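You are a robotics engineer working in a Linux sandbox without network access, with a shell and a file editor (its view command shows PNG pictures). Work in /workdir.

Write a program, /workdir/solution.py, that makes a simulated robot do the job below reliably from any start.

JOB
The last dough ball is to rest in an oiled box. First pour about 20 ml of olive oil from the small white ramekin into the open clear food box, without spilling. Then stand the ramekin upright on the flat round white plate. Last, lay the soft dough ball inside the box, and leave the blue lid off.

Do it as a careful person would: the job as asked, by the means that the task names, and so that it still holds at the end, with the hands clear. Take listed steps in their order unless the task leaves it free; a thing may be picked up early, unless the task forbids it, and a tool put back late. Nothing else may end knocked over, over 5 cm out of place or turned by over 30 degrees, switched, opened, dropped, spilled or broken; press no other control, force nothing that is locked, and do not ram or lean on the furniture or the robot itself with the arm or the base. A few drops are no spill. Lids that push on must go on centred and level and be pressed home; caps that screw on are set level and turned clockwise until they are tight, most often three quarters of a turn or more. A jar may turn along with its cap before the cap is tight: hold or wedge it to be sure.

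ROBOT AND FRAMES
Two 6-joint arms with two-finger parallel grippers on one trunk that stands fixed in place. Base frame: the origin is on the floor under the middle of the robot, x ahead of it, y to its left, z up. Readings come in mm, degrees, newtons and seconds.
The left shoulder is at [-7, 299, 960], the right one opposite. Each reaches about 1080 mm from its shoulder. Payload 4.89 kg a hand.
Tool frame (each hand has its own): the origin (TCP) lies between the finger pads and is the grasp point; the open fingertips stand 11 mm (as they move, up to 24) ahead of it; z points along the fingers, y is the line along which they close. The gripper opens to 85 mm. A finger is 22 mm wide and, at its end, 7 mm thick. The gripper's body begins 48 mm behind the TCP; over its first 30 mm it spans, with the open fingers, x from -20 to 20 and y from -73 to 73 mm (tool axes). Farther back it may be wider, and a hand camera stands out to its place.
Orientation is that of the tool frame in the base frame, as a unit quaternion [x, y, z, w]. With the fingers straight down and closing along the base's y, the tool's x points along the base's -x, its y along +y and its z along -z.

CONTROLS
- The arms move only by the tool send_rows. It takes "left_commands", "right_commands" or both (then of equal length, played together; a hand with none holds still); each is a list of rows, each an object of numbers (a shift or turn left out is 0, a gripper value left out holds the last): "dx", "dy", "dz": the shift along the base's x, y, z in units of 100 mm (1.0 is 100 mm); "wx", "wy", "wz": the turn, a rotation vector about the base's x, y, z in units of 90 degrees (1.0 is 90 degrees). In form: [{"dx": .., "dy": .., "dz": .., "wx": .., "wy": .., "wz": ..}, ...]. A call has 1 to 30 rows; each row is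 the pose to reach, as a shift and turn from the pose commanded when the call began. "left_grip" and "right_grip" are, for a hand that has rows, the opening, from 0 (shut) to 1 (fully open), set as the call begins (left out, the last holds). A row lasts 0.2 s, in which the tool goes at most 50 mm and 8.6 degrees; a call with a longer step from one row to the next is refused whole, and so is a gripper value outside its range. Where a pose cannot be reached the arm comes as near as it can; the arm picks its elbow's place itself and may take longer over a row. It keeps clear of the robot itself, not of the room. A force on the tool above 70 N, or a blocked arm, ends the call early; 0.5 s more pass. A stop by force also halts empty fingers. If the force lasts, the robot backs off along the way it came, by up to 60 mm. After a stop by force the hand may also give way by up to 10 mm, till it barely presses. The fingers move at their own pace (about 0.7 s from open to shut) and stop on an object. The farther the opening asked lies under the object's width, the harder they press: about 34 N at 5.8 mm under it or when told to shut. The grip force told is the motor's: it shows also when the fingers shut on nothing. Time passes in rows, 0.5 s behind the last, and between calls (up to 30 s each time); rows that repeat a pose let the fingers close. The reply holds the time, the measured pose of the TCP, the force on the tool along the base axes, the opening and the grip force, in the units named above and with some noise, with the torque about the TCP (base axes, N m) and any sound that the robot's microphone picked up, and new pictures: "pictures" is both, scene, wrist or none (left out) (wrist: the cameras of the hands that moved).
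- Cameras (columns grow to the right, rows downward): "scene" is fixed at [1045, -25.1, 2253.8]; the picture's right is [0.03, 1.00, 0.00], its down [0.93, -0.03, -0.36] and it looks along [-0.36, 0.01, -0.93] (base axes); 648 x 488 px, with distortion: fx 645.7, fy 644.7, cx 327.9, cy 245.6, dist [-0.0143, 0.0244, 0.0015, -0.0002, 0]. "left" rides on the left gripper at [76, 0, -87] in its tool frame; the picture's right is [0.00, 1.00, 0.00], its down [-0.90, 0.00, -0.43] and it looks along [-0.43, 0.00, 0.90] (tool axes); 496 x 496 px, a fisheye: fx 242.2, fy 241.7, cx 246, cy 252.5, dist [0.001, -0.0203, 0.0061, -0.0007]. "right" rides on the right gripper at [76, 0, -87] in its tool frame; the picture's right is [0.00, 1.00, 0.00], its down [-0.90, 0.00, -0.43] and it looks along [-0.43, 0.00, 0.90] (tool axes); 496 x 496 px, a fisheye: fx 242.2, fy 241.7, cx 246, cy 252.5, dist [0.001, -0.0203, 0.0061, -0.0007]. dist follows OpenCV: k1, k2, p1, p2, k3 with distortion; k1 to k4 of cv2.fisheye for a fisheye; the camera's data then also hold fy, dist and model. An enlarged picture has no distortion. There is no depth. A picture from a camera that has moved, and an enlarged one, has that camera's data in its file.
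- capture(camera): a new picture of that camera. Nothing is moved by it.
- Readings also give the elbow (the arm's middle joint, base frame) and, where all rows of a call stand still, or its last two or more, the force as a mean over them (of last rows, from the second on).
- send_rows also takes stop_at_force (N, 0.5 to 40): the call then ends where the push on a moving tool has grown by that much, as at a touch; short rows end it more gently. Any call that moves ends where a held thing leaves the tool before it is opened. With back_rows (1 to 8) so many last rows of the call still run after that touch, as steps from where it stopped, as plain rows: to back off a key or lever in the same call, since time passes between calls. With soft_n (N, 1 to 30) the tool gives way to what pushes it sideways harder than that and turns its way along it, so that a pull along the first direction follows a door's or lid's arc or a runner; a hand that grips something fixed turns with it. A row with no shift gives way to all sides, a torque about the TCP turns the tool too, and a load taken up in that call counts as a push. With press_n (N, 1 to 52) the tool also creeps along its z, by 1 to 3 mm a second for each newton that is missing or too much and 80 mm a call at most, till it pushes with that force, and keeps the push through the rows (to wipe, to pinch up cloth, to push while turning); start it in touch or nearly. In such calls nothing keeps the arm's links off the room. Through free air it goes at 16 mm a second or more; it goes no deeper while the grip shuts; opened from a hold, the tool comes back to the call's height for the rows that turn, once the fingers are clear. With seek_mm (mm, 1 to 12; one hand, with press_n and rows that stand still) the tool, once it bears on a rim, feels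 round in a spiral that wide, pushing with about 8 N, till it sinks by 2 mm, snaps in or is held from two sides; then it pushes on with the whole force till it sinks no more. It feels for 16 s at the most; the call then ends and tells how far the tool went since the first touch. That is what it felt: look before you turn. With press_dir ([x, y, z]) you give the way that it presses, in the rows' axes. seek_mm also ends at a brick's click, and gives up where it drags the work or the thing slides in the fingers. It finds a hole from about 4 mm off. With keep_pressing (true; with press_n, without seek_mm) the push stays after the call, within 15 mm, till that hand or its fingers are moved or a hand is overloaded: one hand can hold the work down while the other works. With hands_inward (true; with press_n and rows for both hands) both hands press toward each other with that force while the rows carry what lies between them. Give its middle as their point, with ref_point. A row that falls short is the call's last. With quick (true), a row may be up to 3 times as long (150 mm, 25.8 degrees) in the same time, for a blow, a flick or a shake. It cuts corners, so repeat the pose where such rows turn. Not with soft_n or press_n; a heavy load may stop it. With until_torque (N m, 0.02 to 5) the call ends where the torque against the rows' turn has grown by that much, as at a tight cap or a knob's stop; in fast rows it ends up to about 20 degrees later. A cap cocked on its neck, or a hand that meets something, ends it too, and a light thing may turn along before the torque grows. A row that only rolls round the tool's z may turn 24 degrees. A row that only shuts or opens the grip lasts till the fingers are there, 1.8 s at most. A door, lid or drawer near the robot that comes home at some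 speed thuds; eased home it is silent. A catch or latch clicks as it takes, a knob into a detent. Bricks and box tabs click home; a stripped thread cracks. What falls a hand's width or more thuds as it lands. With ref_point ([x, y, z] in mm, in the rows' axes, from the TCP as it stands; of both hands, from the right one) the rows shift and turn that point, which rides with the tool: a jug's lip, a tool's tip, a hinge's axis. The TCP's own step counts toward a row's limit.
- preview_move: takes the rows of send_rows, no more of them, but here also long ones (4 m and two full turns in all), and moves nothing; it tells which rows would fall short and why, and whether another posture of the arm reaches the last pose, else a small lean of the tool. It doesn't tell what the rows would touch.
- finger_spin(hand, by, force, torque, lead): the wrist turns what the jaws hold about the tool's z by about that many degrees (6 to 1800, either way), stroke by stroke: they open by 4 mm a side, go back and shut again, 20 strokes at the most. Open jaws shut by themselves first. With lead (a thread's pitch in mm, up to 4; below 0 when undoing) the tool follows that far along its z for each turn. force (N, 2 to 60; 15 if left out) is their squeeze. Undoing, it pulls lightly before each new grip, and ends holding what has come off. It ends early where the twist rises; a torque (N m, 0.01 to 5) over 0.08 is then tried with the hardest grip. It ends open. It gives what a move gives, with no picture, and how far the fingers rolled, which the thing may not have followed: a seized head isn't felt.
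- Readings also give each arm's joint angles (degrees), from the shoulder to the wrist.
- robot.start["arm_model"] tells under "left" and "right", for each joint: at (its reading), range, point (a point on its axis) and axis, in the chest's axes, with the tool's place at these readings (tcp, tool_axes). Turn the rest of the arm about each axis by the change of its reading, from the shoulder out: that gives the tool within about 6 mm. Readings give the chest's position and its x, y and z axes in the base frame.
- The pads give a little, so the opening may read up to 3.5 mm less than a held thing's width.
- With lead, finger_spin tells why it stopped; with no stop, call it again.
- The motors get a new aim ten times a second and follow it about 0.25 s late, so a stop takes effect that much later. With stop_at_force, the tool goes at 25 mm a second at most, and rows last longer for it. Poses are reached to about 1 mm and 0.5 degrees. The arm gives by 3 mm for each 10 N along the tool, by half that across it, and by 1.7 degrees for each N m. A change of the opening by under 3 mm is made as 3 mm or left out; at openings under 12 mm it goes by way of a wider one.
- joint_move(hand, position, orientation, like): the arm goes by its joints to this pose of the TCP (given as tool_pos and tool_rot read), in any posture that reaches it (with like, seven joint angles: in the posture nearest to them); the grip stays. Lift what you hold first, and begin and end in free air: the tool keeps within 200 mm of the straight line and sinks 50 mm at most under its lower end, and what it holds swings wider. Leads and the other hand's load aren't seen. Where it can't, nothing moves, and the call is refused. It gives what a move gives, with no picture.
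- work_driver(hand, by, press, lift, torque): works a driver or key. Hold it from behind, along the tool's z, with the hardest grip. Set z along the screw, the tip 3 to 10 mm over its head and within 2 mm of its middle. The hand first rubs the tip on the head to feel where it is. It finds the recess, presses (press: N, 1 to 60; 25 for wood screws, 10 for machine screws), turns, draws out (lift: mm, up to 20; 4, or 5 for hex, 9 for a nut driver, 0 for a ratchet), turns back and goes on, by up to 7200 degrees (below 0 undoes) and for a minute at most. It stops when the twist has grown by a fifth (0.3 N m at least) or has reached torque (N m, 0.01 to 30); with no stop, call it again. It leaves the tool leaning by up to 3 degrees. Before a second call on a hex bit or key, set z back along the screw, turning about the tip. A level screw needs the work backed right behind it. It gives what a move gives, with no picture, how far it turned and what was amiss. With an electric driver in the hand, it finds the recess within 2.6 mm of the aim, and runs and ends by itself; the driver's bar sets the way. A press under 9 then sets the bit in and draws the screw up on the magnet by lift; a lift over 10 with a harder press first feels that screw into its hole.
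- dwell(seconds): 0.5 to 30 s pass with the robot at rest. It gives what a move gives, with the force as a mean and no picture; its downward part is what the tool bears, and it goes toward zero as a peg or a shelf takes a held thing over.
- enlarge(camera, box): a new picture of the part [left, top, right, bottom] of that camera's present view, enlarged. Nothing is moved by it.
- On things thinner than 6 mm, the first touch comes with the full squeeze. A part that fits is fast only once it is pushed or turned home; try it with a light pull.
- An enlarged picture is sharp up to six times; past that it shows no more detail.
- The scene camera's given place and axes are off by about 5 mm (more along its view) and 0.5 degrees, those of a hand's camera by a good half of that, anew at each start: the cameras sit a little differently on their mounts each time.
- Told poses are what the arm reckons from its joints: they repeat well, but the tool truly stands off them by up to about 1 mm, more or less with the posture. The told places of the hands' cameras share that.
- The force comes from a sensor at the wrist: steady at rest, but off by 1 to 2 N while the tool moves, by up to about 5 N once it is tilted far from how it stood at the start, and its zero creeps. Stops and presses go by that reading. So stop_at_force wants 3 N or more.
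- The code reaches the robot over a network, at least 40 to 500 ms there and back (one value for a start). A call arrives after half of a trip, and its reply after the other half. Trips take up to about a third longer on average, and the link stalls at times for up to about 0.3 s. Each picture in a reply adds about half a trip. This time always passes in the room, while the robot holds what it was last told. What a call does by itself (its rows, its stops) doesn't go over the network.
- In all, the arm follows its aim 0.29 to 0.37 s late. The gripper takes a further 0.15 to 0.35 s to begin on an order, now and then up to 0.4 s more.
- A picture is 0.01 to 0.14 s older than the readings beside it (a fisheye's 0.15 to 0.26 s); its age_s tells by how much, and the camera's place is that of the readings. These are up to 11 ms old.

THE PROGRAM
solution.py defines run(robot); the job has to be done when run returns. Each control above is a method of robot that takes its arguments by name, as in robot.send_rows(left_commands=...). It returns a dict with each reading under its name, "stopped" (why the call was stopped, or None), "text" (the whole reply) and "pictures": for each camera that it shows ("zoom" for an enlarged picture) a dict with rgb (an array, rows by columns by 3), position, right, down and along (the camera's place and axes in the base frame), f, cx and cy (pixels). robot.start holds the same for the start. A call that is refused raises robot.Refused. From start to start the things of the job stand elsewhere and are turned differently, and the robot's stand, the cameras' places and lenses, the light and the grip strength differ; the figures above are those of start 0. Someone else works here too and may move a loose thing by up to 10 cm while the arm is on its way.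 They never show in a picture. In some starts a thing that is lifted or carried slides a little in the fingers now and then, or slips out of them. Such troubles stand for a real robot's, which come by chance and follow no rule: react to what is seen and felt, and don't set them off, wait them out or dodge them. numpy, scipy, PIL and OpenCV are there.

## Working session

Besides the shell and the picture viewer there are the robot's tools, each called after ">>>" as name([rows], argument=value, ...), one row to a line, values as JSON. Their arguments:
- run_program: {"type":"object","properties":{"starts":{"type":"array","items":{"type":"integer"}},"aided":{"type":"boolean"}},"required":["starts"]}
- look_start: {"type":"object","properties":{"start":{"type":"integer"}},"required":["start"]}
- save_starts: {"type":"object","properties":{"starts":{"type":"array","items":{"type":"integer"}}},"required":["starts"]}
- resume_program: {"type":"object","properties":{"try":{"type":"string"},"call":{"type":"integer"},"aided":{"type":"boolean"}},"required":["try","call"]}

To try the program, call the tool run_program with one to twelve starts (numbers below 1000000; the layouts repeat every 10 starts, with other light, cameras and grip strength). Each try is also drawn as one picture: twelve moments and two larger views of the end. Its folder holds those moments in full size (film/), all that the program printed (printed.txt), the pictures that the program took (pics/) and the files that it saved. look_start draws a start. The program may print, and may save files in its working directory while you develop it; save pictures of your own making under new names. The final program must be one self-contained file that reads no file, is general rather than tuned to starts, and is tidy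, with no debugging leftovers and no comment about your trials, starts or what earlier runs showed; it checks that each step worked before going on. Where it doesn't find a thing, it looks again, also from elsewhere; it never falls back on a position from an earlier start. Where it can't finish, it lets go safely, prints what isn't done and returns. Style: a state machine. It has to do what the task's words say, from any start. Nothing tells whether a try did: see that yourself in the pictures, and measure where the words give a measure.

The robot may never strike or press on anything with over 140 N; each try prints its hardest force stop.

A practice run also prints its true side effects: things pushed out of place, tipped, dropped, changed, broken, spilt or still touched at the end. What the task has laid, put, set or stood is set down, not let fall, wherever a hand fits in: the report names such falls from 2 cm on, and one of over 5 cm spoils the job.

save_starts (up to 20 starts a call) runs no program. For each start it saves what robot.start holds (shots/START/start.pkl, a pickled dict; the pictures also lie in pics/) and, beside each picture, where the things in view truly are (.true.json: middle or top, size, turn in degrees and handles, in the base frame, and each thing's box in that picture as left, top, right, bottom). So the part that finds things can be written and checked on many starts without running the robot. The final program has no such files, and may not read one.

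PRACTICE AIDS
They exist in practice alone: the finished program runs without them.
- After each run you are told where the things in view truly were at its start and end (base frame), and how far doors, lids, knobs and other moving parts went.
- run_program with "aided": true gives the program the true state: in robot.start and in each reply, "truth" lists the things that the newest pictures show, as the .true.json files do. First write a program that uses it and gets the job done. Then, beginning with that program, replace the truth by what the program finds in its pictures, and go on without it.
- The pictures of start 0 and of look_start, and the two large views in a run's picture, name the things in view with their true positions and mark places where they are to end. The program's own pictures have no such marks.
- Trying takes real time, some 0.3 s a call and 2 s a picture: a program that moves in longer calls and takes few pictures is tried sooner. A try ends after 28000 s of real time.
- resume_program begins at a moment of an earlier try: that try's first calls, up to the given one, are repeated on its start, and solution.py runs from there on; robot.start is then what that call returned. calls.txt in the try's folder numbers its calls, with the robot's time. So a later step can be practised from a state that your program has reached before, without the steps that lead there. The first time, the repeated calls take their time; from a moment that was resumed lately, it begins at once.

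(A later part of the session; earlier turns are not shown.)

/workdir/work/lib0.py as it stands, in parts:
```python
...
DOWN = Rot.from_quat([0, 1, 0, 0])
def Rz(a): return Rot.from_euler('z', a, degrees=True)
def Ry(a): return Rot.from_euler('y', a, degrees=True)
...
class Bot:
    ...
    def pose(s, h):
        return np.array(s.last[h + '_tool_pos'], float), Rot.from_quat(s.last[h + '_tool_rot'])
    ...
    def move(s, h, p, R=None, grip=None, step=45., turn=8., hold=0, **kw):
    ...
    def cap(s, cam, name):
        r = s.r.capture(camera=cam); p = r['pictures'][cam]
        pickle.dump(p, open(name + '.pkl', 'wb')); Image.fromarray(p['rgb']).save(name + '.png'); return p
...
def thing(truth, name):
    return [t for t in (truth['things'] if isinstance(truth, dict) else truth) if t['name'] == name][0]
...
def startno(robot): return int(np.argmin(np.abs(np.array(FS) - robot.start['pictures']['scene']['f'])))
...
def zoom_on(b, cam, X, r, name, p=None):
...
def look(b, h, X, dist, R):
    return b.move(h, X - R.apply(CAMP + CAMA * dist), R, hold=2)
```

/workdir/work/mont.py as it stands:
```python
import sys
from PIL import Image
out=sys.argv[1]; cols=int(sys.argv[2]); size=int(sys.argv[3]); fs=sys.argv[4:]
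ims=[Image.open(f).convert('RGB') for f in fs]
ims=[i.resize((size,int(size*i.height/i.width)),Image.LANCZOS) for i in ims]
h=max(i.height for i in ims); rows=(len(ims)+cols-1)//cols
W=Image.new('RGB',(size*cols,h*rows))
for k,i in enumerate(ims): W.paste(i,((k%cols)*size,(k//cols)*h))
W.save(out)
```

```bash
cd /workdir; cat work/lib0.py > solution.py; cat >> solution.py <<'EOF'

def ext(w): return np.interp(w, [0, 20, 40, 60, 85], [24, 23.7, 21.8, 18.3, 11])
def run(robot):
    b = Bot(robot)
    log = open('log.txt', 'w')
    k = startno(robot)
    T = robot.start['truth']
    do = np.array(thing(T, 'dough ball')['centre']); box = thing(T, 'food box'); bx = np.array(box['centre'])
    w0, tip, w1, lean = {0: (60, 920, 0, 0), 1: (45, 920, 0, 0), 7: (85, 920, 12, 0), 2: (60, 918, 10, 15), 3: (72, 922, 0, 15), 5: (50, 915, 8, 15)}[k]
    az = np.degrees(np.arctan2(do[1] + 420, do[0] - 60)) - 8
    R = Rz(az) * Ry(-lean) * DOWN
    zt = R.apply([0, 0, 1])
    def tcp(xy, tipz, w, R=R): return np.r_[xy[:2], tipz] - R.apply([0, 0, 1]) * ext(w)
    Rl = Rz(-50) * Ry(-50) * Rz(90) * DOWN
    b.move('left', np.r_[do[:2], 917] + [-170, 230, 150], Rl)
    def snap(n, X):
        p = b.cap('left', 'l%d' % n); zoom_on(b, 'left', X, 110, 'z%d' % n, p)
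        r = robot.capture(camera='scene'); print(thing(r['truth'], 'dough ball'), file=log)
    def sh(t): l = b.last; print(t, l['time_s'], l['right_tool_pos'], l.get('right_mean force'), l['right_gripper_width'], l['right_grasp_force'], file=log)
    b.move('right', tcp(do, 1000, w0) - [30, 0, 0], R, grip=w0)
    b.move('right', tcp(do, 950, w0), R, hold=3); sh('free')
    def go(p, R=R, **kw):
        d = p - b.cmd; w = (R * b.Rc.inv()).as_rotvec(degrees=True); step = kw.pop('step', 6); hold = kw.pop('hold', 3)
        n = int(max(1, np.ceil(np.linalg.norm(d) / step), np.ceil(np.linalg.norm(w) / 6)))
        rows = [dict(zip(('dx','dy','dz','wx','wy','wz'), map(float, np.r_[d / 100, w / 90] * (i + 1) / n))) for i in range(n)]
        if 'grip' in kw: kw['right_grip'] = kw.pop('grip') / 85
        b.last = robot.send_rows(right_commands=(rows + rows[-1:] * hold)[:30], **kw); b.cmd, b.Rc = p, R
        if b.last['stopped']: print('STOP', b.last['stopped'], file=log); b.cmd, b.Rc = b.pose('right')
    b.cmd, b.Rc = b.pose('right')
    go(tcp(do, tip - 4, w0)); sh('down')
    go(tcp(do, tip - 6, w1), grip=w1, step=1.5, hold=12); sh('shut')
    go(tcp(do, 945, w1), step=4); sh('lift')
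    go(tcp(do, 1020, w1) - [40, 0, 0], step=12); sh('up')
    snap(0, b.cmd - [0, 0, 20])
    b.last = robot.dwell(seconds=8); sh('dwell')
    snap(1, b.cmd - [0, 0, 20])
    b.move('left', bx + [-60, 250, 200], Rz(-80) * Ry(-35) * DOWN)
    yaw = min((box['yaw'] + a + s for a in (-360, -180, 0, 180, 360) for s in (-25, 25)), key=lambda y: abs(y - az))
    R2 = Rz(yaw) * Ry(-lean) * DOWN
    go(tcp(bx, 1020, w1, R2), R2, step=25); sh('over')
    snap(2, b.cmd - [0, 0, 40])
    for z in (960, 945, 938, 931, 924):
        go(tcp(bx, z, w1, R2), R2, step=8); sh(z)
        if b.last['right_mean force'][2] > 1: break
    go(b.cmd, R2, grip=40, hold=6); sh('open')
    go(b.cmd + [0, 0, 120], R2, step=10); sh('away')
    snap(3, bx)
    look(b, 'right', bx, 300, Rz(yaw) * DOWN); zoom_on(b, 'right', bx, 120, 'z4')
    robot.dwell(seconds=5); r = robot.capture(camera='scene'); print(thing(r['truth'], 'dough ball'), file=log)
    log.close()
EOF
```

```text
(no output)
```

>>> run_program(starts=[0,1,7,2,3,5], aided=true)

```text
start 0: the program ran to its end; ended at 66 s after 33 calls; force stops 0; side effects: none; picture: runs/012_start0/film.png
truly, at the start (base frame, mm): oil ramekin middle [679.0, 12.0, 923.0], turned 70.0 degrees; food box middle [607.0, -184.0, 934.0], turned -2.0 degrees; side plate middle [650.0, 230.0, 910.0], turned -90.0 degrees; dough ball middle [885.0, -229.0, 917.0]
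truly, at the end (base frame, mm): oil ramekin middle [679.0, 12.0, 923.0], turned 70.0 degrees; food box middle [603.0, -176.0, 934.0], turned -3.0 degrees; side plate middle [650.0, 230.0, 910.0], turned -90.0 degrees; dough ball middle [601.0, -172.0, 921.0]; lid middle [650.0, -450.0, 918.0], turned -90.0 degrees; basil sprig middle [812.0, 363.0, 997.0], turned -111.0 degrees; basil sprig middle [770.0, 426.0, 989.0], turned -85.0 degrees

start 1: the program ran to its end; ended at 62 s after 33 calls; force stops 0; side effects: dough is still touched; picture: runs/012_start1/film.png
truly, at the start (base frame, mm): oil ramekin middle [590.0, 100.0, 923.0], turned -90.0 degrees; food box middle [535.0, -72.0, 934.0], turned 76.0 degrees; side plate middle [563.0, 269.0, 910.0], turned -83.0 degrees; dough ball middle [835.0, -179.0, 917.0]; lid middle [600.0, -400.0, 918.0], turned -90.0 degrees; basil sprig middle [762.0, 413.0, 997.0], turned -111.0 degrees
truly, at the end (base frame, mm): oil ramekin middle [590.0, 100.0, 923.0], turned -90.0 degrees; food box middle [535.0, -72.0, 934.0], turned 76.0 degrees; side plate middle [563.0, 269.0, 910.0], turned -83.0 degrees; dough ball middle [500.0, -112.0, 1077.0]; lid middle [600.0, -400.0, 918.0], turned -90.0 degrees

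start 7: the program ran to its end; ended at 71 s after 32 calls; force stops 0; side effects: none; picture: runs/012_start7/film.png
truly, at the start (base frame, mm): oil ramekin middle [615.0, -43.0, 923.0], turned 78.0 degrees; food box middle [547.0, -254.0, 934.0], turned 10.0 degrees; side plate middle [527.0, 199.0, 910.0], turned 96.0 degrees; dough ball middle [835.0, -279.0, 917.0]
truly, at the end (base frame, mm): oil ramekin middle [615.0, -43.0, 923.0], turned 78.0 degrees; food box middle [547.0, -254.0, 934.0], turned 10.0 degrees; side plate middle [527.0, 199.0, 910.0], turned 96.0 degrees; dough ball middle [547.0, -252.0, 925.0]; lid middle [600.0, -500.0, 918.0], turned -90.0 degrees; basil sprig middle [762.0, 313.0, 997.0], turned -111.0 degrees
truly, parts that move: kitchen scale tare button slides from 0 (shut) to 2 (open) mm: -0 at the start, -0 to -0 on the way, -0 at the end

start 2: the program ran to its end; ended at 57 s after 30 calls; force stops 0; side effects: none; picture: runs/012_start2/film.png
truly, at the start (base frame, mm): oil ramekin middle [666.0, 70.0, 923.0], turned -66.0 degrees; food box middle [653.0, -129.0, 934.0], turned -33.0 degrees; side plate middle [645.0, 308.0, 910.0], turned -90.0 degrees; dough ball middle [935.0, -229.0, 917.0]
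truly, at the end (base frame, mm): oil ramekin middle [666.0, 70.0, 923.0], turned -66.0 degrees; food box middle [597.0, -126.0, 934.0], turned -13.0 degrees; side plate middle [645.0, 308.0, 910.0], turned -90.0 degrees; dough ball middle [666.0, -129.0, 963.0]; basil sprig middle [862.0, 363.0, 997.0], turned -111.0 degrees; lid middle [700.0, -450.0, 918.0], turned -90.0 degrees; basil sprig middle [820.0, 426.0, 989.0], turned -85.0 degrees; basil sprig middle [853.0, 454.0, 999.0], turned -103.0 degrees; flour bowl middle [985.0, 204.0, 940.0], turned -90.0 degrees; basil sprig middle [927.0, 393.0, 986.0], turned -92.0 degrees; serving spoon middle [981.0, 249.0, 955.0], turned -87.0 degrees
truly, parts that move: kitchen scale tare button slides from 0 (shut) to 2 (open) mm: -0 at the start, -0 to -0 on the way, -0 at the end

start 3: the program ran to its end; ended at 72 s after 33 calls; force stops 0; side effects: none; picture: runs/012_start3/film.png
truly, at the start (base frame, mm): oil ramekin middle [736.0, 69.0, 923.0], turned 163.0 degrees; food box middle [686.0, -149.0, 934.0], turned 82.0 degrees; side plate middle [632.0, 326.0, 910.0], turned 87.0 degrees; dough ball middle [935.0, -279.0, 917.0]; basil sprig middle [820.0, 376.0, 989.0], turned -85.0 degrees; lid middle [700.0, -500.0, 918.0], turned -90.0 degrees; basil sprig middle [862.0, 313.0, 997.0], turned -111.0 degrees; basil sprig middle [853.0, 404.0, 999.0], turned -103.0 degrees
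truly, at the end (base frame, mm): oil ramekin middle [736.0, 69.0, 923.0], turned 163.0 degrees; food box middle [696.0, -158.0, 934.0], turned 78.0 degrees; side plate middle [632.0, 326.0, 910.0], turned 87.0 degrees; dough ball middle [690.0, -182.0, 942.0]; basil sprig middle [862.0, 313.0, 997.0], turned -111.0 degrees; basil sprig middle [820.0, 376.0, 989.0], turned -85.0 degrees; lid middle [700.0, -500.0, 918.0], turned -90.0 degrees; basil sprig middle [853.0, 404.0, 999.0], turned -103.0 degrees; basil sprig middle [927.0, 343.0, 986.0], turned -92.0 degrees; serving spoon middle [981.0, 199.0, 955.0], turned -87.0 degrees; flour bowl middle [985.0, 154.0, 940.0], turned -90.0 degrees; wide glass middle [875.0, 366.0, 950.0], turned -90.0 degrees; basil sprig middle [923.0, 393.0, 995.0], turned -92.0 degrees

start 5: the program ran to its end; ended at 64 s after 31 calls; force stops 0; side effects: none; picture: runs/012_start5/film.png
truly, at the start (base frame, mm): oil ramekin middle [715.0, 61.0, 923.0], turned -57.0 degrees; food box middle [641.0, -173.0, 934.0], turned 168.0 degrees; side plate middle [641.0, 320.0, 910.0], turned 6.0 degrees; dough ball middle [935.0, -179.0, 917.0]; lid middle [700.0, -400.0, 918.0], turned -90.0 degrees
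truly, at the end (base frame, mm): oil ramekin middle [715.0, 61.0, 923.0], turned -57.0 degrees; food box middle [405.0, -186.0, 34.0], turned 171.0 degrees; side plate middle [641.0, 320.0, 910.0], turned 6.0 degrees; dough ball middle [635.0, -174.0, 917.0]; lid middle [700.0, -400.0, 918.0], turned -90.0 degrees; basil sprig middle [862.0, 413.0, 997.0], turned -111.0 degrees
```

```bash
cd /workdir/runs; for s in 0 1 7 2 3 5; do echo == $s; sed -e "s/{'name': 'dough ball', //; s/\.0\([],]\)/\1/g" 012_start$s/log.txt | grep -v '^free\|^lift\|^dwell\|^96\|^away'; done | cut -c1-170; python3 ../work/mont.py ../work/a.png 6 270 $(for f in z0 z1 z2 z3 z4; do for s in 0 1 7 2 3 5;  do echo 012_start$s/$f.png; done; done)
```

```text
== 0
down 11.7 [885.3, -228.6, 941.9] [-0.18, -0.05, 13.07] 60.5 3.9
shut 15.5 [885.5, -228.3, 945.2] [0.12, 0.28, 13.35] 4.8 22.1
up 21.6 [844.9, -229, 1044.4] [0.34, -0.01, -2.49] 1.7 34.1
'centre': [844, -231, 1007], 'corners': [[902, -272, 996], [900, -188, 999], [787, -192, 1001], [785, -277, 998]], 'top_z': 1050.0}
'centre': [844, -231, 1005], 'corners': [[902, -271, 990], [899, -187, 995], [787, -192, 998], [785, -276, 993]], 'top_z': 1050.0}
over 39.9 [607.2, -184, 1044.4] [0.17, 0.07, -2.39] 1.2 33.7
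'centre': [607, -185, 1004], 'corners': [[674, -206, 989], [646, -128, 994], [541, -167, 998], [564, -247, 992]], 'top_z': 1050.0}
945 45.9 [607.3, -183.8, 969.5] [0.18, 0.06, -1.85] 1.2 33.6
938 47.5 [607.5, -184, 963] [0.14, 0.09, -1.11] 1.2 33.8
931 49.1 [607.4, -183.6, 957.4] [-0.32, 0.27, 3.09] 1.2 33.5
open 52.8 [607.3, -183.6, 957.9] [0.28, 0.01, -0.34] 40.3 0.1
'centre': [601, -172, 921], 'corners': [[668, -199, 912], [647, -117, 915], [534, -149, 912], [553, -230, 911]], 'top_z': 966.0}
'centre': [601, -172, 921], 'corners': [[668, -199, 912], [647, -117, 915], [534, -149, 912], [553, -230, 911]], 'top_z': 966.0}
== 1
down 11.5 [835.2, -178.6, 944.8] [0.25, -0.07, 15.46] 46.3 2.9
shut 15.5 [834.5, -178.8, 943.5] [0.29, -0.54, 12.49] 0.0 26.5
up 21.3 [794.5, -179.5, 1043.7] [0.37, 0.15, -3.08] 0.0 27.7
'centre': [795, -178, 999], 'corners': [[863, -170, 998], [795, -108, 984], [725, -191, 1000], [801, -246, 994]], 'top_z': 1030.0}
'centre': [795, -178, 997], 'corners': [[862, -170, 996], [795, -109, 981], [726, -191, 999], [801, -246, 988]], 'top_z': 1030.0}
over 38.4 [534.3, -71.8, 1044] [0.11, 0.2, -2.69] 0.0 27.7
'centre': [533, -71, 997], 'corners': [[583, -117, 986], [591, -33, 987], [487, -19, 983], [491, -126, 997]], 'top_z': 1031.0}
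945 43.5 [534.6, -71.8, 969] [-0.03, 0.12, -1.11] 0.0 27.5
938 45.1 [534.7, -71.8, 962.8] [-0.15, 0.5, 0.04] 0.0 27.3
931 46.6 [534.6, -71.8, 956.4] [0.23, 0.2, 2.58] 0.0 27.3
open 49.8 [534.7, -71.9, 956.2] [0.24, 0.21, 0.38] 42.4 0.1
'centre': [533, -71, 1035], 'corners': [[580, -23, 1031], [490, -16, 1020], [487, -122, 1037], [580, -121, 1025]], 'top_z': 1075.0}
'centre': [500, -112, 1077], 'corners': [[548, -65, 1073], [465, -51, 1070], [454, -163, 1078], [546, -163, 1066]], 'top_z': 1118.0}
== 7
down 11.1 [836.1, -278.7, 933.3] [-0.6, -0.35, 11.95] 86.1 0.4
shut 16.1 [836.1, -278.4, 945.4] [-0.11, 0.17, 12.84] 18.5 15.5
up 22.4 [795.5, -279.1, 1043.4] [0.08, -0.31, -2.86] 15.5 8.9
'centre': [795, -279, 1007], 'corners': [[861, -310, 990], [855, -243, 994], [733, -243, 1001], [738, -327, 999]], 'top_z': 1058.0}
'centre': [795, -279, 1004], 'corners': [[853, -317, 982], [854, -242, 990], [734, -243, 999], [739, -326, 996]], 'top_z': 1061.0}
over 42.9 [547.2, -253.8, 1043.7] [-0.13, -0.09, -2.68] 14.9 7.7
'centre': [546, -254, 1004], 'corners': [[614, -236, 989], [499, -202, 998], [479, -283, 995], [600, -302, 984]], 'top_z': 1062.0}
945 50.1 [547.7, -253.6, 969.2] [-0.31, 0.19, -1.02] 14.9 7.7
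938 51.8 [547.4, -253.5, 963.5] [-0.27, 0.61, 2.28] 15.2 8.1
open 54.8 [547.3, -253.6, 962.1] [-0.01, 0.35, 0.44] 40.3 0.1
'centre': [547, -252, 925], 'corners': [[611, -225, 912], [499, -200, 912], [478, -281, 918], [595, -308, 914]], 'top_z': 975.0}
'centre': [547, -252, 925], 'corners': [[611, -225, 912], [499, -200, 912], [478, -281, 918], [595, -308, 914]], 'top_z': 975.0}
== 2
down 12.0 [930.3, -229.6, 941.4] [-0.62, -1.26, 15.16] 61.5 3.6
shut 15.7 [929.2, -229.6, 943.3] [-0.28, -1.56, 13.38] 12.8 9.7
up 21.6 [888.7, -229.5, 1043.1] [0.23, -0.99, -2.62] 11.1 5.3
'centre': [886, -229, 995], 'corners': [[941, -246, 958], [903, -165, 974], [817, -216, 1022], [872, -292, 1009]], 'top_z': 1054.0}
'centre': [884, -229, 991], 'corners': [[936, -247, 950], [901, -166, 968], [817, -215, 1019], [870, -292, 1004]], 'top_z': 1058.0}
over 38.4 [646.8, -128.9, 1043.1] [0.39, -1.21, -2.39] 10.7 3.9
'centre': [649, -128, 991], 'corners': [[702, -93, 968], [604, -78, 1002], [580, -157, 1002], [665, -189, 974]], 'top_z': 1059.0}
open 45.6 [647.3, -128.7, 991.5] [-0.41, -1.01, 2.26] 40.3 0.1
'centre': [666, -129, 963], 'corners': [[717, -159, 1006], [686, -65, 981], [605, -122, 965], [640, -192, 948]], 'top_z': 1013.0}
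'centre': [666, -129, 963], 'corners': [[717, -159, 1006], [686, -65, 981], [605, -122, 965], [640, -192, 948]], 'top_z': 1013.0}
== 3
down 10.3 [931.7, -278.8, 939.9] [0.21, 0.02, 11.13] 73.3 3.9
shut 14.7 [929.3, -278.8, 946.9] [0.12, 0.24, 12.15] 5.9 18.2
up 21.0 [889.1, -279.3, 1042.8] [0.45, 0.41, -2.94] 1.2 38.9
'centre': [894, -282, 1008], 'corners': [[952, -244, 1010], [839, -238, 1002], [833, -323, 998], [955, -322, 998]], 'top_z': 1047.0}
'centre': [894, -282, 1007], 'corners': [[953, -244, 1006], [839, -238, 1001], [832, -322, 996], [947, -328, 990]], 'top_z': 1049.0}
over 41.5 [683.4, -153.9, 1043.1] [0.78, 0.33, -3.08] 1.2 38.5
'centre': [689, -152, 1007], 'corners': [[756, -125, 995], [691, -82, 1006], [622, -172, 1000], [687, -225, 996]], 'top_z': 1051.0}
945 48.8 [682.5, -154, 968.6] [0.64, -0.08, -3.05] 1.2 38.6
938 50.6 [682.7, -153.9, 961.4] [0.25, -0.09, -2.9] 1.2 38.8
931 52.3 [682.7, -154, 956.4] [0.02, -0.39, 1.1] 1.2 39.0
open 56.1 [682.3, -153.8, 957] [0.49, 0.09, -1.74] 40.2 0.1
'centre': [709, -153, 1028], 'corners': [[771, -125, 1046], [666, -106, 1007], [659, -193, 999], [762, -199, 1034]], 'top_z': 1077.0}
'centre': [690, -182, 942], 'corners': [[755, -206, 920], [726, -133, 911], [624, -159, 949], [643, -232, 968]], 'top_z': 994.0}
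== 5
down 10.8 [929.8, -180.3, 941.5] [0.28, 0.3, 20.43] 51.6 4.8
shut 16.1 [929, -180.2, 941.4] [0.36, 0.93, 17.09] 7.6 8.4
up 22.5 [889.1, -180.4, 1042.4] [0.19, 0.28, -1.93] 6.5 5.1
'centre': [906, -177, 992], 'corners': [[974, -195, 1010], [910, -109, 1000], [843, -181, 948], [908, -242, 983]], 'top_z': 1049.0}
'centre': [908, -176, 984], 'corners': [[973, -192, 1007], [908, -110, 997], [852, -183, 950], [915, -239, 968]], 'top_z': 1055.0}
over 41.1 [634.9, -174.5, 1042.6] [0.16, 0.03, -1.73] 5.9 3.1
'centre': [650, -169, 977], 'corners': [[717, -179, 991], [645, -103, 991], [593, -179, 945], [659, -232, 961]], 'top_z': 1060.0}
945 47.3 [634.6, -174.7, 968.8] [0.69, 1.39, 2.23] 6.5 3.1
open 50.2 [634.6, -174.7, 968.8] [0.75, 1, 1.52] 40.5 0.0
'centre': [635, -174, 917], 'corners': [[706, -191, 907], [639, -106, 907], [560, -163, 908], [618, -244, 904]], 'top_z': 976.0}
'centre': [635, -174, 917], 'corners': [[706, -191, 907], [639, -106, 907], [560, -163, 908], [618, -244, 904]], 'top_z': 976.0}
```

View /workdir/work/a.png

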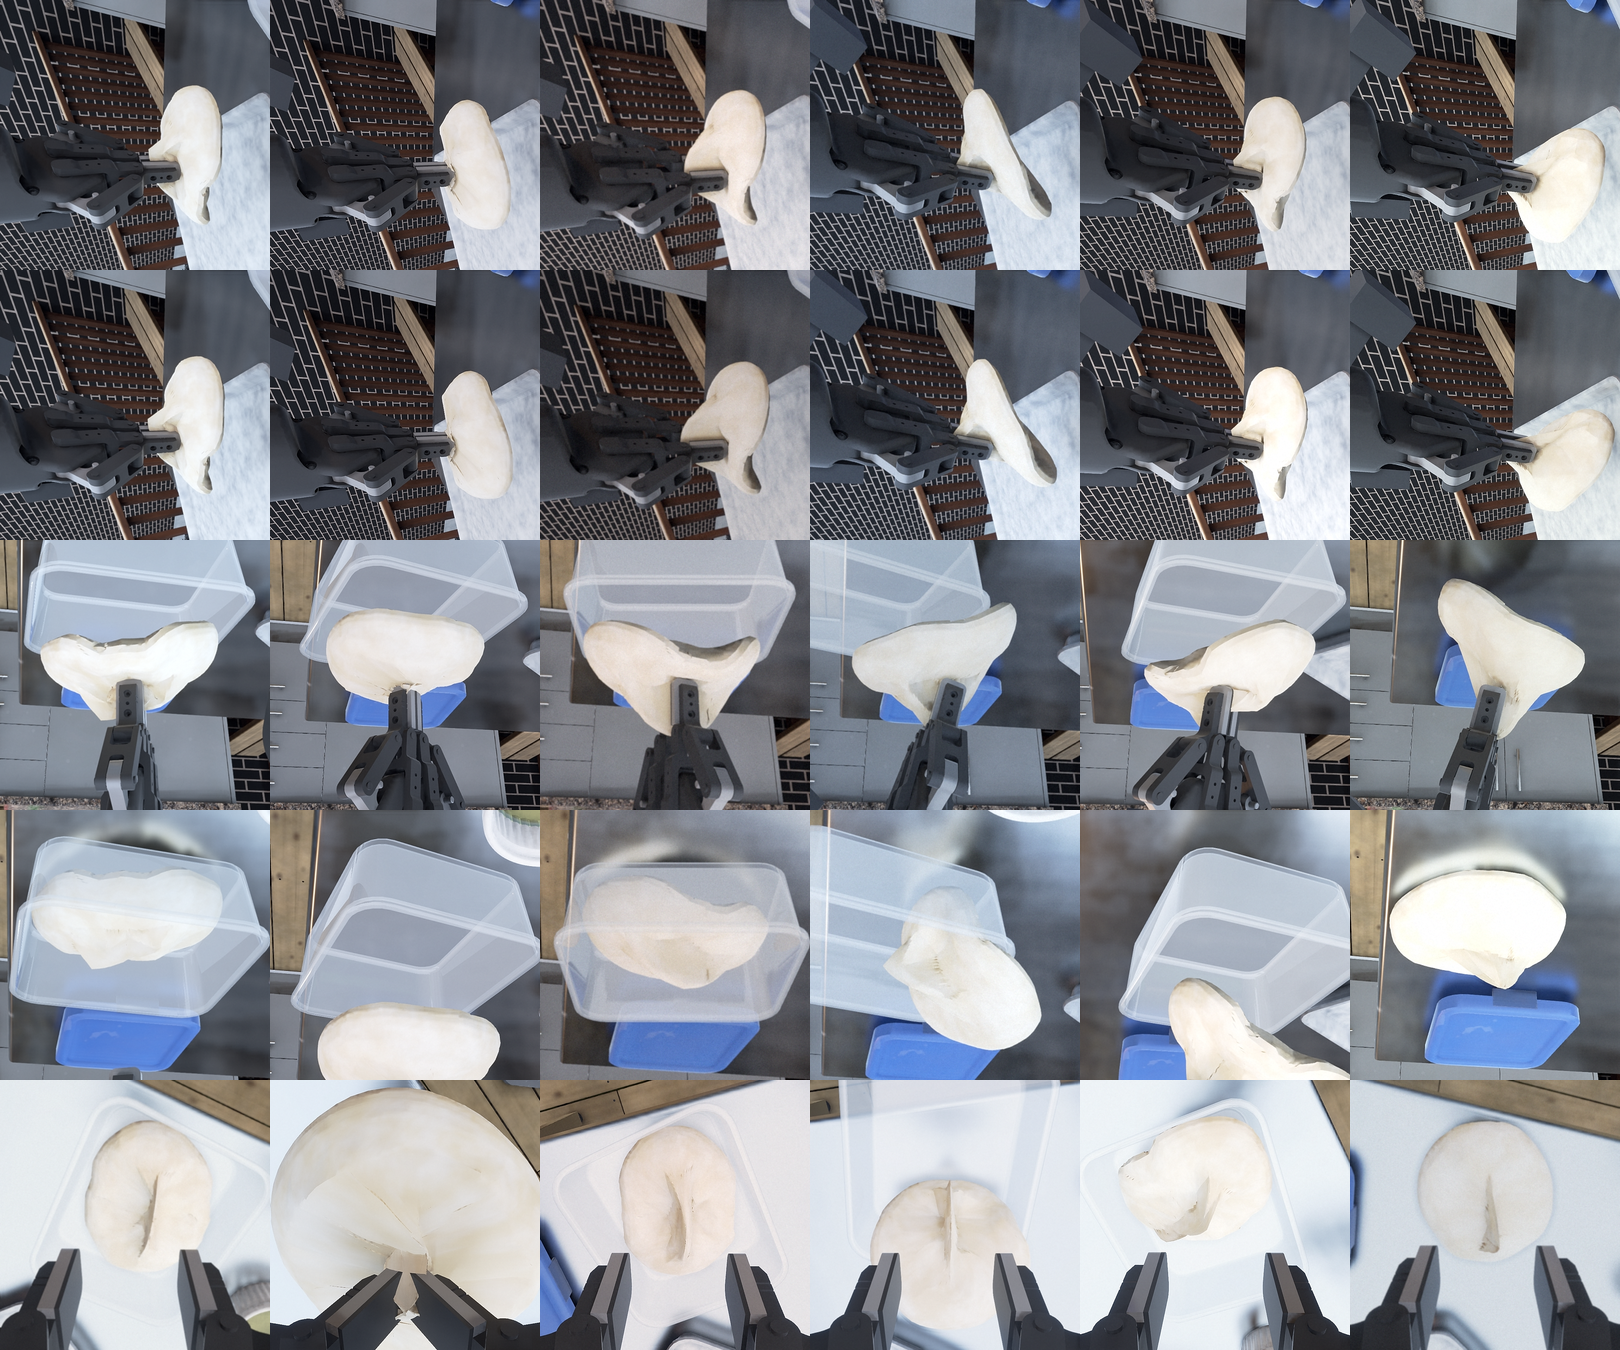

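```bash
cd /workdir; ls; ls work runs; cat work/lib0.py; echo ------; cat solution.py | tail -120
```

```text
pics
runs
shots
solution.py
start0
work
runs:
002_start0
003_start0
004_start0
004_start1
004_start4
004_start6
005_start0
006_start0
006_start1
006_start10
006_start11
006_start2
006_start3
006_start4
006_start5
006_start6
006_start7
007_start0
007_start10
008_start0
008_start21
008_start22
008_start23
008_start24
008_start25
008_start26
008_start27
008_start28
008_start29
009_start24
012_start0
012_start1
012_start2
012_start3
012_start5
012_start7

work:
a.png
boxo.py
expo.py
fit0.py
lib0.py
m0.png
m1.png
m2.png
m3.png
mont.py
prof.py
import numpy as np, pickle, json
from scipy.spatial.transform import Rotation as Rot
from PIL import Image

DOWN = Rot.from_quat([0, 1, 0, 0])
def Rz(a): return Rot.from_euler('z', a, degrees=True)
def Ry(a): return Rot.from_euler('y', a, degrees=True)
def Rx(a): return Rot.from_euler('x', a, degrees=True)

class Bot:
    def __init__(s, robot):
        s.r = robot; s.last = robot.start; s.n = 0
    def pose(s, h):
        return np.array(s.last[h + '_tool_pos'], float), Rot.from_quat(s.last[h + '_tool_rot'])
    def rows(s, h, p, R, step=45., turn=8., n=None):
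        p0, R0 = s.pose(h)
        R = R0 if R is None else R
        d = np.array(p, float) - p0; w = (R * R0.inv()).as_rotvec(degrees=True)
        if n is None: n = int(max(1, np.ceil(np.linalg.norm(d) / step), np.ceil(np.linalg.norm(w) / turn)))
        return [dict(zip(('dx','dy','dz','wx','wy','wz'), map(float, np.r_[d / 100, w / 90] * (i + 1) / n))) for i in range(n)]
    def move(s, h, p, R=None, grip=None, step=45., turn=8., hold=0, **kw):
        if R is None: R = s.pose(h)[1]
        while True:
            rows = s.rows(h, p, R, step, turn)
            more = len(rows) + hold > 30
            rows = rows[:25] if more else rows + rows[-1:] * hold
            a = {h + '_commands': rows}
            if grip is not None: a[h + '_grip'] = grip / 85.
            s.last = s.r.send_rows(**a, **kw)
            if s.last['stopped']: print('STOP', s.last['stopped']); return s.last
            if not more: return s.last
    def show(s, h, tag=''):
        l = s.last
        print(tag, 't', l['time_s'], l[h + '_tool_pos'], 'F', l[h + '_wrist_force'], 'M', l[h + '_moment'], 'w', l[h + '_gripper_width'], 'g', l[h + '_grasp_force'])
    def cap(s, cam, name):
        r = s.r.capture(camera=cam); p = r['pictures'][cam]
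        pickle.dump(p, open(name + '.pkl', 'wb')); Image.fromarray(p['rgb']).save(name + '.png'); return p
    def zoom(s, cam, box, name):
        r = s.r.enlarge(camera=cam, box=[int(b) for b in box]); p = r['pictures']['zoom']
        pickle.dump(p, open(name + '.pkl', 'wb')); Image.fromarray(p['rgb']).save(name + '.png'); return p

def project(p, X):
    X = np.asarray(X, float) - p['position']
    x, y, z = X @ p['right'], X @ p['down'], X @ p['along']
    fy = p.get('fy', p['f']); k = p.get('dist')
    if p.get('model') == 'fisheye':
        r = np.hypot(x, y) + 1e-12; t = np.arctan2(r, z)
        td = t * (1 + k[0]*t**2 + k[1]*t**4 + k[2]*t**6 + k[3]*t**8)
        u, v = x / r * td, y / r * td
    else:
        u, v = x / z, y / z
        if k is not None:
            r2 = u*u + v*v; c = 1 + k[0]*r2 + k[1]*r2**2 + k[4]*r2**3
            u, v = u*c + 2*k[2]*u*v + k[3]*(r2 + 2*u*u), v*c + k[2]*(r2 + 2*v*v) + 2*k[3]*u*v
    return np.stack([p['cx'] + p['f'] * u, p['cy'] + fy * v], -1)
def thing(truth, name):
    return [t for t in (truth['things'] if isinstance(truth, dict) else truth) if t['name'] == name][0]
FS = [645.7,595.3,419.3,527.2,544.9,559.4,514.1,391.8,471.4,583.0,410.1,433.2,577.6,500.6,460.3,525.9,523.1,564.2,494.8,487.6]
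def startno(robot): return int(np.argmin(np.abs(np.array(FS) - robot.start['pictures']['scene']['f'])))
CAMP = np.array([76., 0, -87]); CAMA = np.array([-0.43, 0, 0.903])
def zoom_on(b, cam, X, r, name, p=None):
    if p is None: p = b.r.capture(camera=cam)['pictures'][cam]
    d = np.asarray(X, float) - p['position']; d /= np.linalg.norm(d)
    e1 = np.cross(d, p['down']); e1 /= np.linalg.norm(e1); e2 = np.cross(d, e1)
    a = np.linspace(0, 2*np.pi, 24)[:, None]
    q = project(p, X + r * (np.cos(a) * e1 + np.sin(a) * e2))
    lo, hi = q.min(0), q.max(0)
    z = b.zoom(cam, [max(lo[0],0), max(lo[1],0), min(hi[0],p['rgb'].shape[1]), min(hi[1],p['rgb'].shape[0])], name)
    return z
def look(b, h, X, dist, R):
    return b.move(h, X - R.apply(CAMP + CAMA * dist), R, hold=2)
------
from scipy.spatial.transform import Rotation as Rot
from PIL import Image

DOWN = Rot.from_quat([0, 1, 0, 0])
def Rz(a): return Rot.from_euler('z', a, degrees=True)
def Ry(a): return Rot.from_euler('y', a, degrees=True)
def Rx(a): return Rot.from_euler('x', a, degrees=True)

class Bot:
    def __init__(s, robot):
        s.r = robot; s.last = robot.start; s.n = 0
    def pose(s, h):
        return np.array(s.last[h + '_tool_pos'], float), Rot.from_quat(s.last[h + '_tool_rot'])
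    def rows(s, h, p, R, step=45., turn=8., n=None):
        p0, R0 = s.pose(h)
        R = R0 if R is None else R
        d = np.array(p, float) - p0; w = (R * R0.inv()).as_rotvec(degrees=True)
        if n is None: n = int(max(1, np.ceil(np.linalg.norm(d) / step), np.ceil(np.linalg.norm(w) / turn)))
        return [dict(zip(('dx','dy','dz','wx','wy','wz'), map(float, np.r_[d / 100, w / 90] * (i + 1) / n))) for i in range(n)]
    def move(s, h, p, R=None, grip=None, step=45., turn=8., hold=0, **kw):
        if R is None: R = s.pose(h)[1]
        while True:
            rows = s.rows(h, p, R, step, turn)
            more = len(rows) + hold > 30
            rows = rows[:25] if more else rows + rows[-1:] * hold
            a = {h + '_commands': rows}
            if grip is not None: a[h + '_grip'] = grip / 85.
            s.last = s.r.send_rows(**a, **kw)
            if s.last['stopped']: print('STOP', s.last['stopped']); return s.last
            if not more: return s.last
    def show(s, h, tag=''):
        l = s.last
        print(tag, 't', l['time_s'], l[h + '_tool_pos'], 'F', l[h + '_wrist_force'], 'M', l[h + '_moment'], 'w', l[h + '_gripper_width'], 'g', l[h + '_grasp_force'])
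    def cap(s, cam, name):
        r = s.r.capture(camera=cam); p = r['pictures'][cam]
        pickle.dump(p, open(name + '.pkl', 'wb')); Image.fromarray(p['rgb']).save(name + '.png'); return p
    def zoom(s, cam, box, name):
        r = s.r.enlarge(camera=cam, box=[int(b) for b in box]); p = r['pictures']['zoom']
        pickle.dump(p, open(name + '.pkl', 'wb')); Image.fromarray(p['rgb']).save(name + '.png'); return p

def project(p, X):
    X = np.asarray(X, float) - p['position']
    x, y, z = X @ p['right'], X @ p['down'], X @ p['along']
    fy = p.get('fy', p['f']); k = p.get('dist')
    if p.get('model') == 'fisheye':
        r = np.hypot(x, y) + 1e-12; t = np.arctan2(r, z)
        td = t * (1 + k[0]*t**2 + k[1]*t**4 + k[2]*t**6 + k[3]*t**8)
        u, v = x / r * td, y / r * td
    else:
        u, v = x / z, y / z
        if k is not None:
            r2 = u*u + v*v; c = 1 + k[0]*r2 + k[1]*r2**2 + k[4]*r2**3
            u, v = u*c + 2*k[2]*u*v + k[3]*(r2 + 2*u*u), v*c + k[2]*(r2 + 2*v*v) + 2*k[3]*u*v
    return np.stack([p['cx'] + p['f'] * u, p['cy'] + fy * v], -1)
def thing(truth, name):
    return [t for t in (truth['things'] if isinstance(truth, dict) else truth) if t['name'] == name][0]
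FS = [645.7,595.3,419.3,527.2,544.9,559.4,514.1,391.8,471.4,583.0,410.1,433.2,577.6,500.6,460.3,525.9,523.1,564.2,494.8,487.6]
def startno(robot): return int(np.argmin(np.abs(np.array(FS) - robot.start['pictures']['scene']['f'])))
CAMP = np.array([76., 0, -87]); CAMA = np.array([-0.43, 0, 0.903])
def zoom_on(b, cam, X, r, name, p=None):
    if p is None: p = b.r.capture(camera=cam)['pictures'][cam]
    d = np.asarray(X, float) - p['position']; d /= np.linalg.norm(d)
    e1 = np.cross(d, p['down']); e1 /= np.linalg.norm(e1); e2 = np.cross(d, e1)
    a = np.linspace(0, 2*np.pi, 24)[:, None]
    q = project(p, X + r * (np.cos(a) * e1 + np.sin(a) * e2))
    lo, hi = q.min(0), q.max(0)
    z = b.zoom(cam, [max(lo[0],0), max(lo[1],0), min(hi[0],p['rgb'].shape[1]), min(hi[1],p['rgb'].shape[0])], name)
    return z
def look(b, h, X, dist, R):
    return b.move(h, X - R.apply(CAMP + CAMA * dist), R, hold=2)

def ext(w): return np.interp(w, [0, 20, 40, 60, 85], [24, 23.7, 21.8, 18.3, 11])
def run(robot):
    b = Bot(robot)
    log = open('log.txt', 'w')
    k = startno(robot)
    T = robot.start['truth']
    do = np.array(thing(T, 'dough ball')['centre']); box = thing(T, 'food box'); bx = np.array(box['centre'])
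    w0, tip, w1, lean = {0: (60, 920, 0, 0), 1: (45, 920, 0, 0), 7: (85, 920, 12, 0), 2: (60, 918, 10, 15), 3: (72, 922, 0, 15), 5: (50, 915, 8, 15)}[k]
    az = np.degrees(np.arctan2(do[1] + 420, do[0] - 60)) - 8
    R = Rz(az) * Ry(-lean) * DOWN
    zt = R.apply([0, 0, 1])
    def tcp(xy, tipz, w, R=R): return np.r_[xy[:2], tipz] - R.apply([0, 0, 1]) * ext(w)
    Rl = Rz(-50) * Ry(-50) * Rz(90) * DOWN
    b.move('left', np.r_[do[:2], 917] + [-170, 230, 150], Rl)
    def snap(n, X):
        p = b.cap('left', 'l%d' % n); zoom_on(b, 'left', X, 110, 'z%d' % n, p)
        r = robot.capture(camera='scene'); print(thing(r['truth'], 'dough ball'), file=log)
    def sh(t): l = b.last; print(t, l['time_s'], l['right_tool_pos'], l.get('right_mean force'), l['right_gripper_width'], l['right_grasp_force'], file=log)
    b.move('right', tcp(do, 1000, w0) - [30, 0, 0], R, grip=w0)
    b.move('right', tcp(do, 950, w0), R, hold=3); sh('free')
    def go(p, R=R, **kw):
        d = p - b.cmd; w = (R * b.Rc.inv()).as_rotvec(degrees=True); step = kw.pop('step', 6); hold = kw.pop('hold', 3)
        n = int(max(1, np.ceil(np.linalg.norm(d) / step), np.ceil(np.linalg.norm(w) / 6)))
        rows = [dict(zip(('dx','dy','dz','wx','wy','wz'), map(float, np.r_[d / 100, w / 90] * (i + 1) / n))) for i in range(n)]
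        if 'grip' in kw: kw['right_grip'] = kw.pop('grip') / 85
        b.last = robot.send_rows(right_commands=(rows + rows[-1:] * hold)[:30], **kw); b.cmd, b.Rc = p, R
        if b.last['stopped']: print('STOP', b.last['stopped'], file=log); b.cmd, b.Rc = b.pose('right')
    b.cmd, b.Rc = b.pose('right')
    go(tcp(do, tip - 4, w0)); sh('down')
    go(tcp(do, tip - 6, w1), grip=w1, step=1.5, hold=12); sh('shut')
    go(tcp(do, 945, w1), step=4); sh('lift')
    go(tcp(do, 1020, w1) - [40, 0, 0], step=12); sh('up')
    snap(0, b.cmd - [0, 0, 20])
    b.last = robot.dwell(seconds=8); sh('dwell')
    snap(1, b.cmd - [0, 0, 20])
    b.move('left', bx + [-60, 250, 200], Rz(-80) * Ry(-35) * DOWN)
    yaw = min((box['yaw'] + a + s for a in (-360, -180, 0, 180, 360) for s in (-25, 25)), key=lambda y: abs(y - az))
    R2 = Rz(yaw) * Ry(-lean) * DOWN
    go(tcp(bx, 1020, w1, R2), R2, step=25); sh('over')
    snap(2, b.cmd - [0, 0, 40])
    for z in (960, 945, 938, 931, 924):
        go(tcp(bx, z, w1, R2), R2, step=8); sh(z)
        if b.last['right_mean force'][2] > 1: break
    go(b.cmd, R2, grip=40, hold=6); sh('open')
    go(b.cmd + [0, 0, 120], R2, step=10); sh('away')
    snap(3, bx)
    look(b, 'right', bx, 300, Rz(yaw) * DOWN); zoom_on(b, 'right', bx, 120, 'z4')
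    robot.dwell(seconds=5); r = robot.capture(camera='scene'); print(thing(r['truth'], 'dough ball'), file=log)
    log.close()
```

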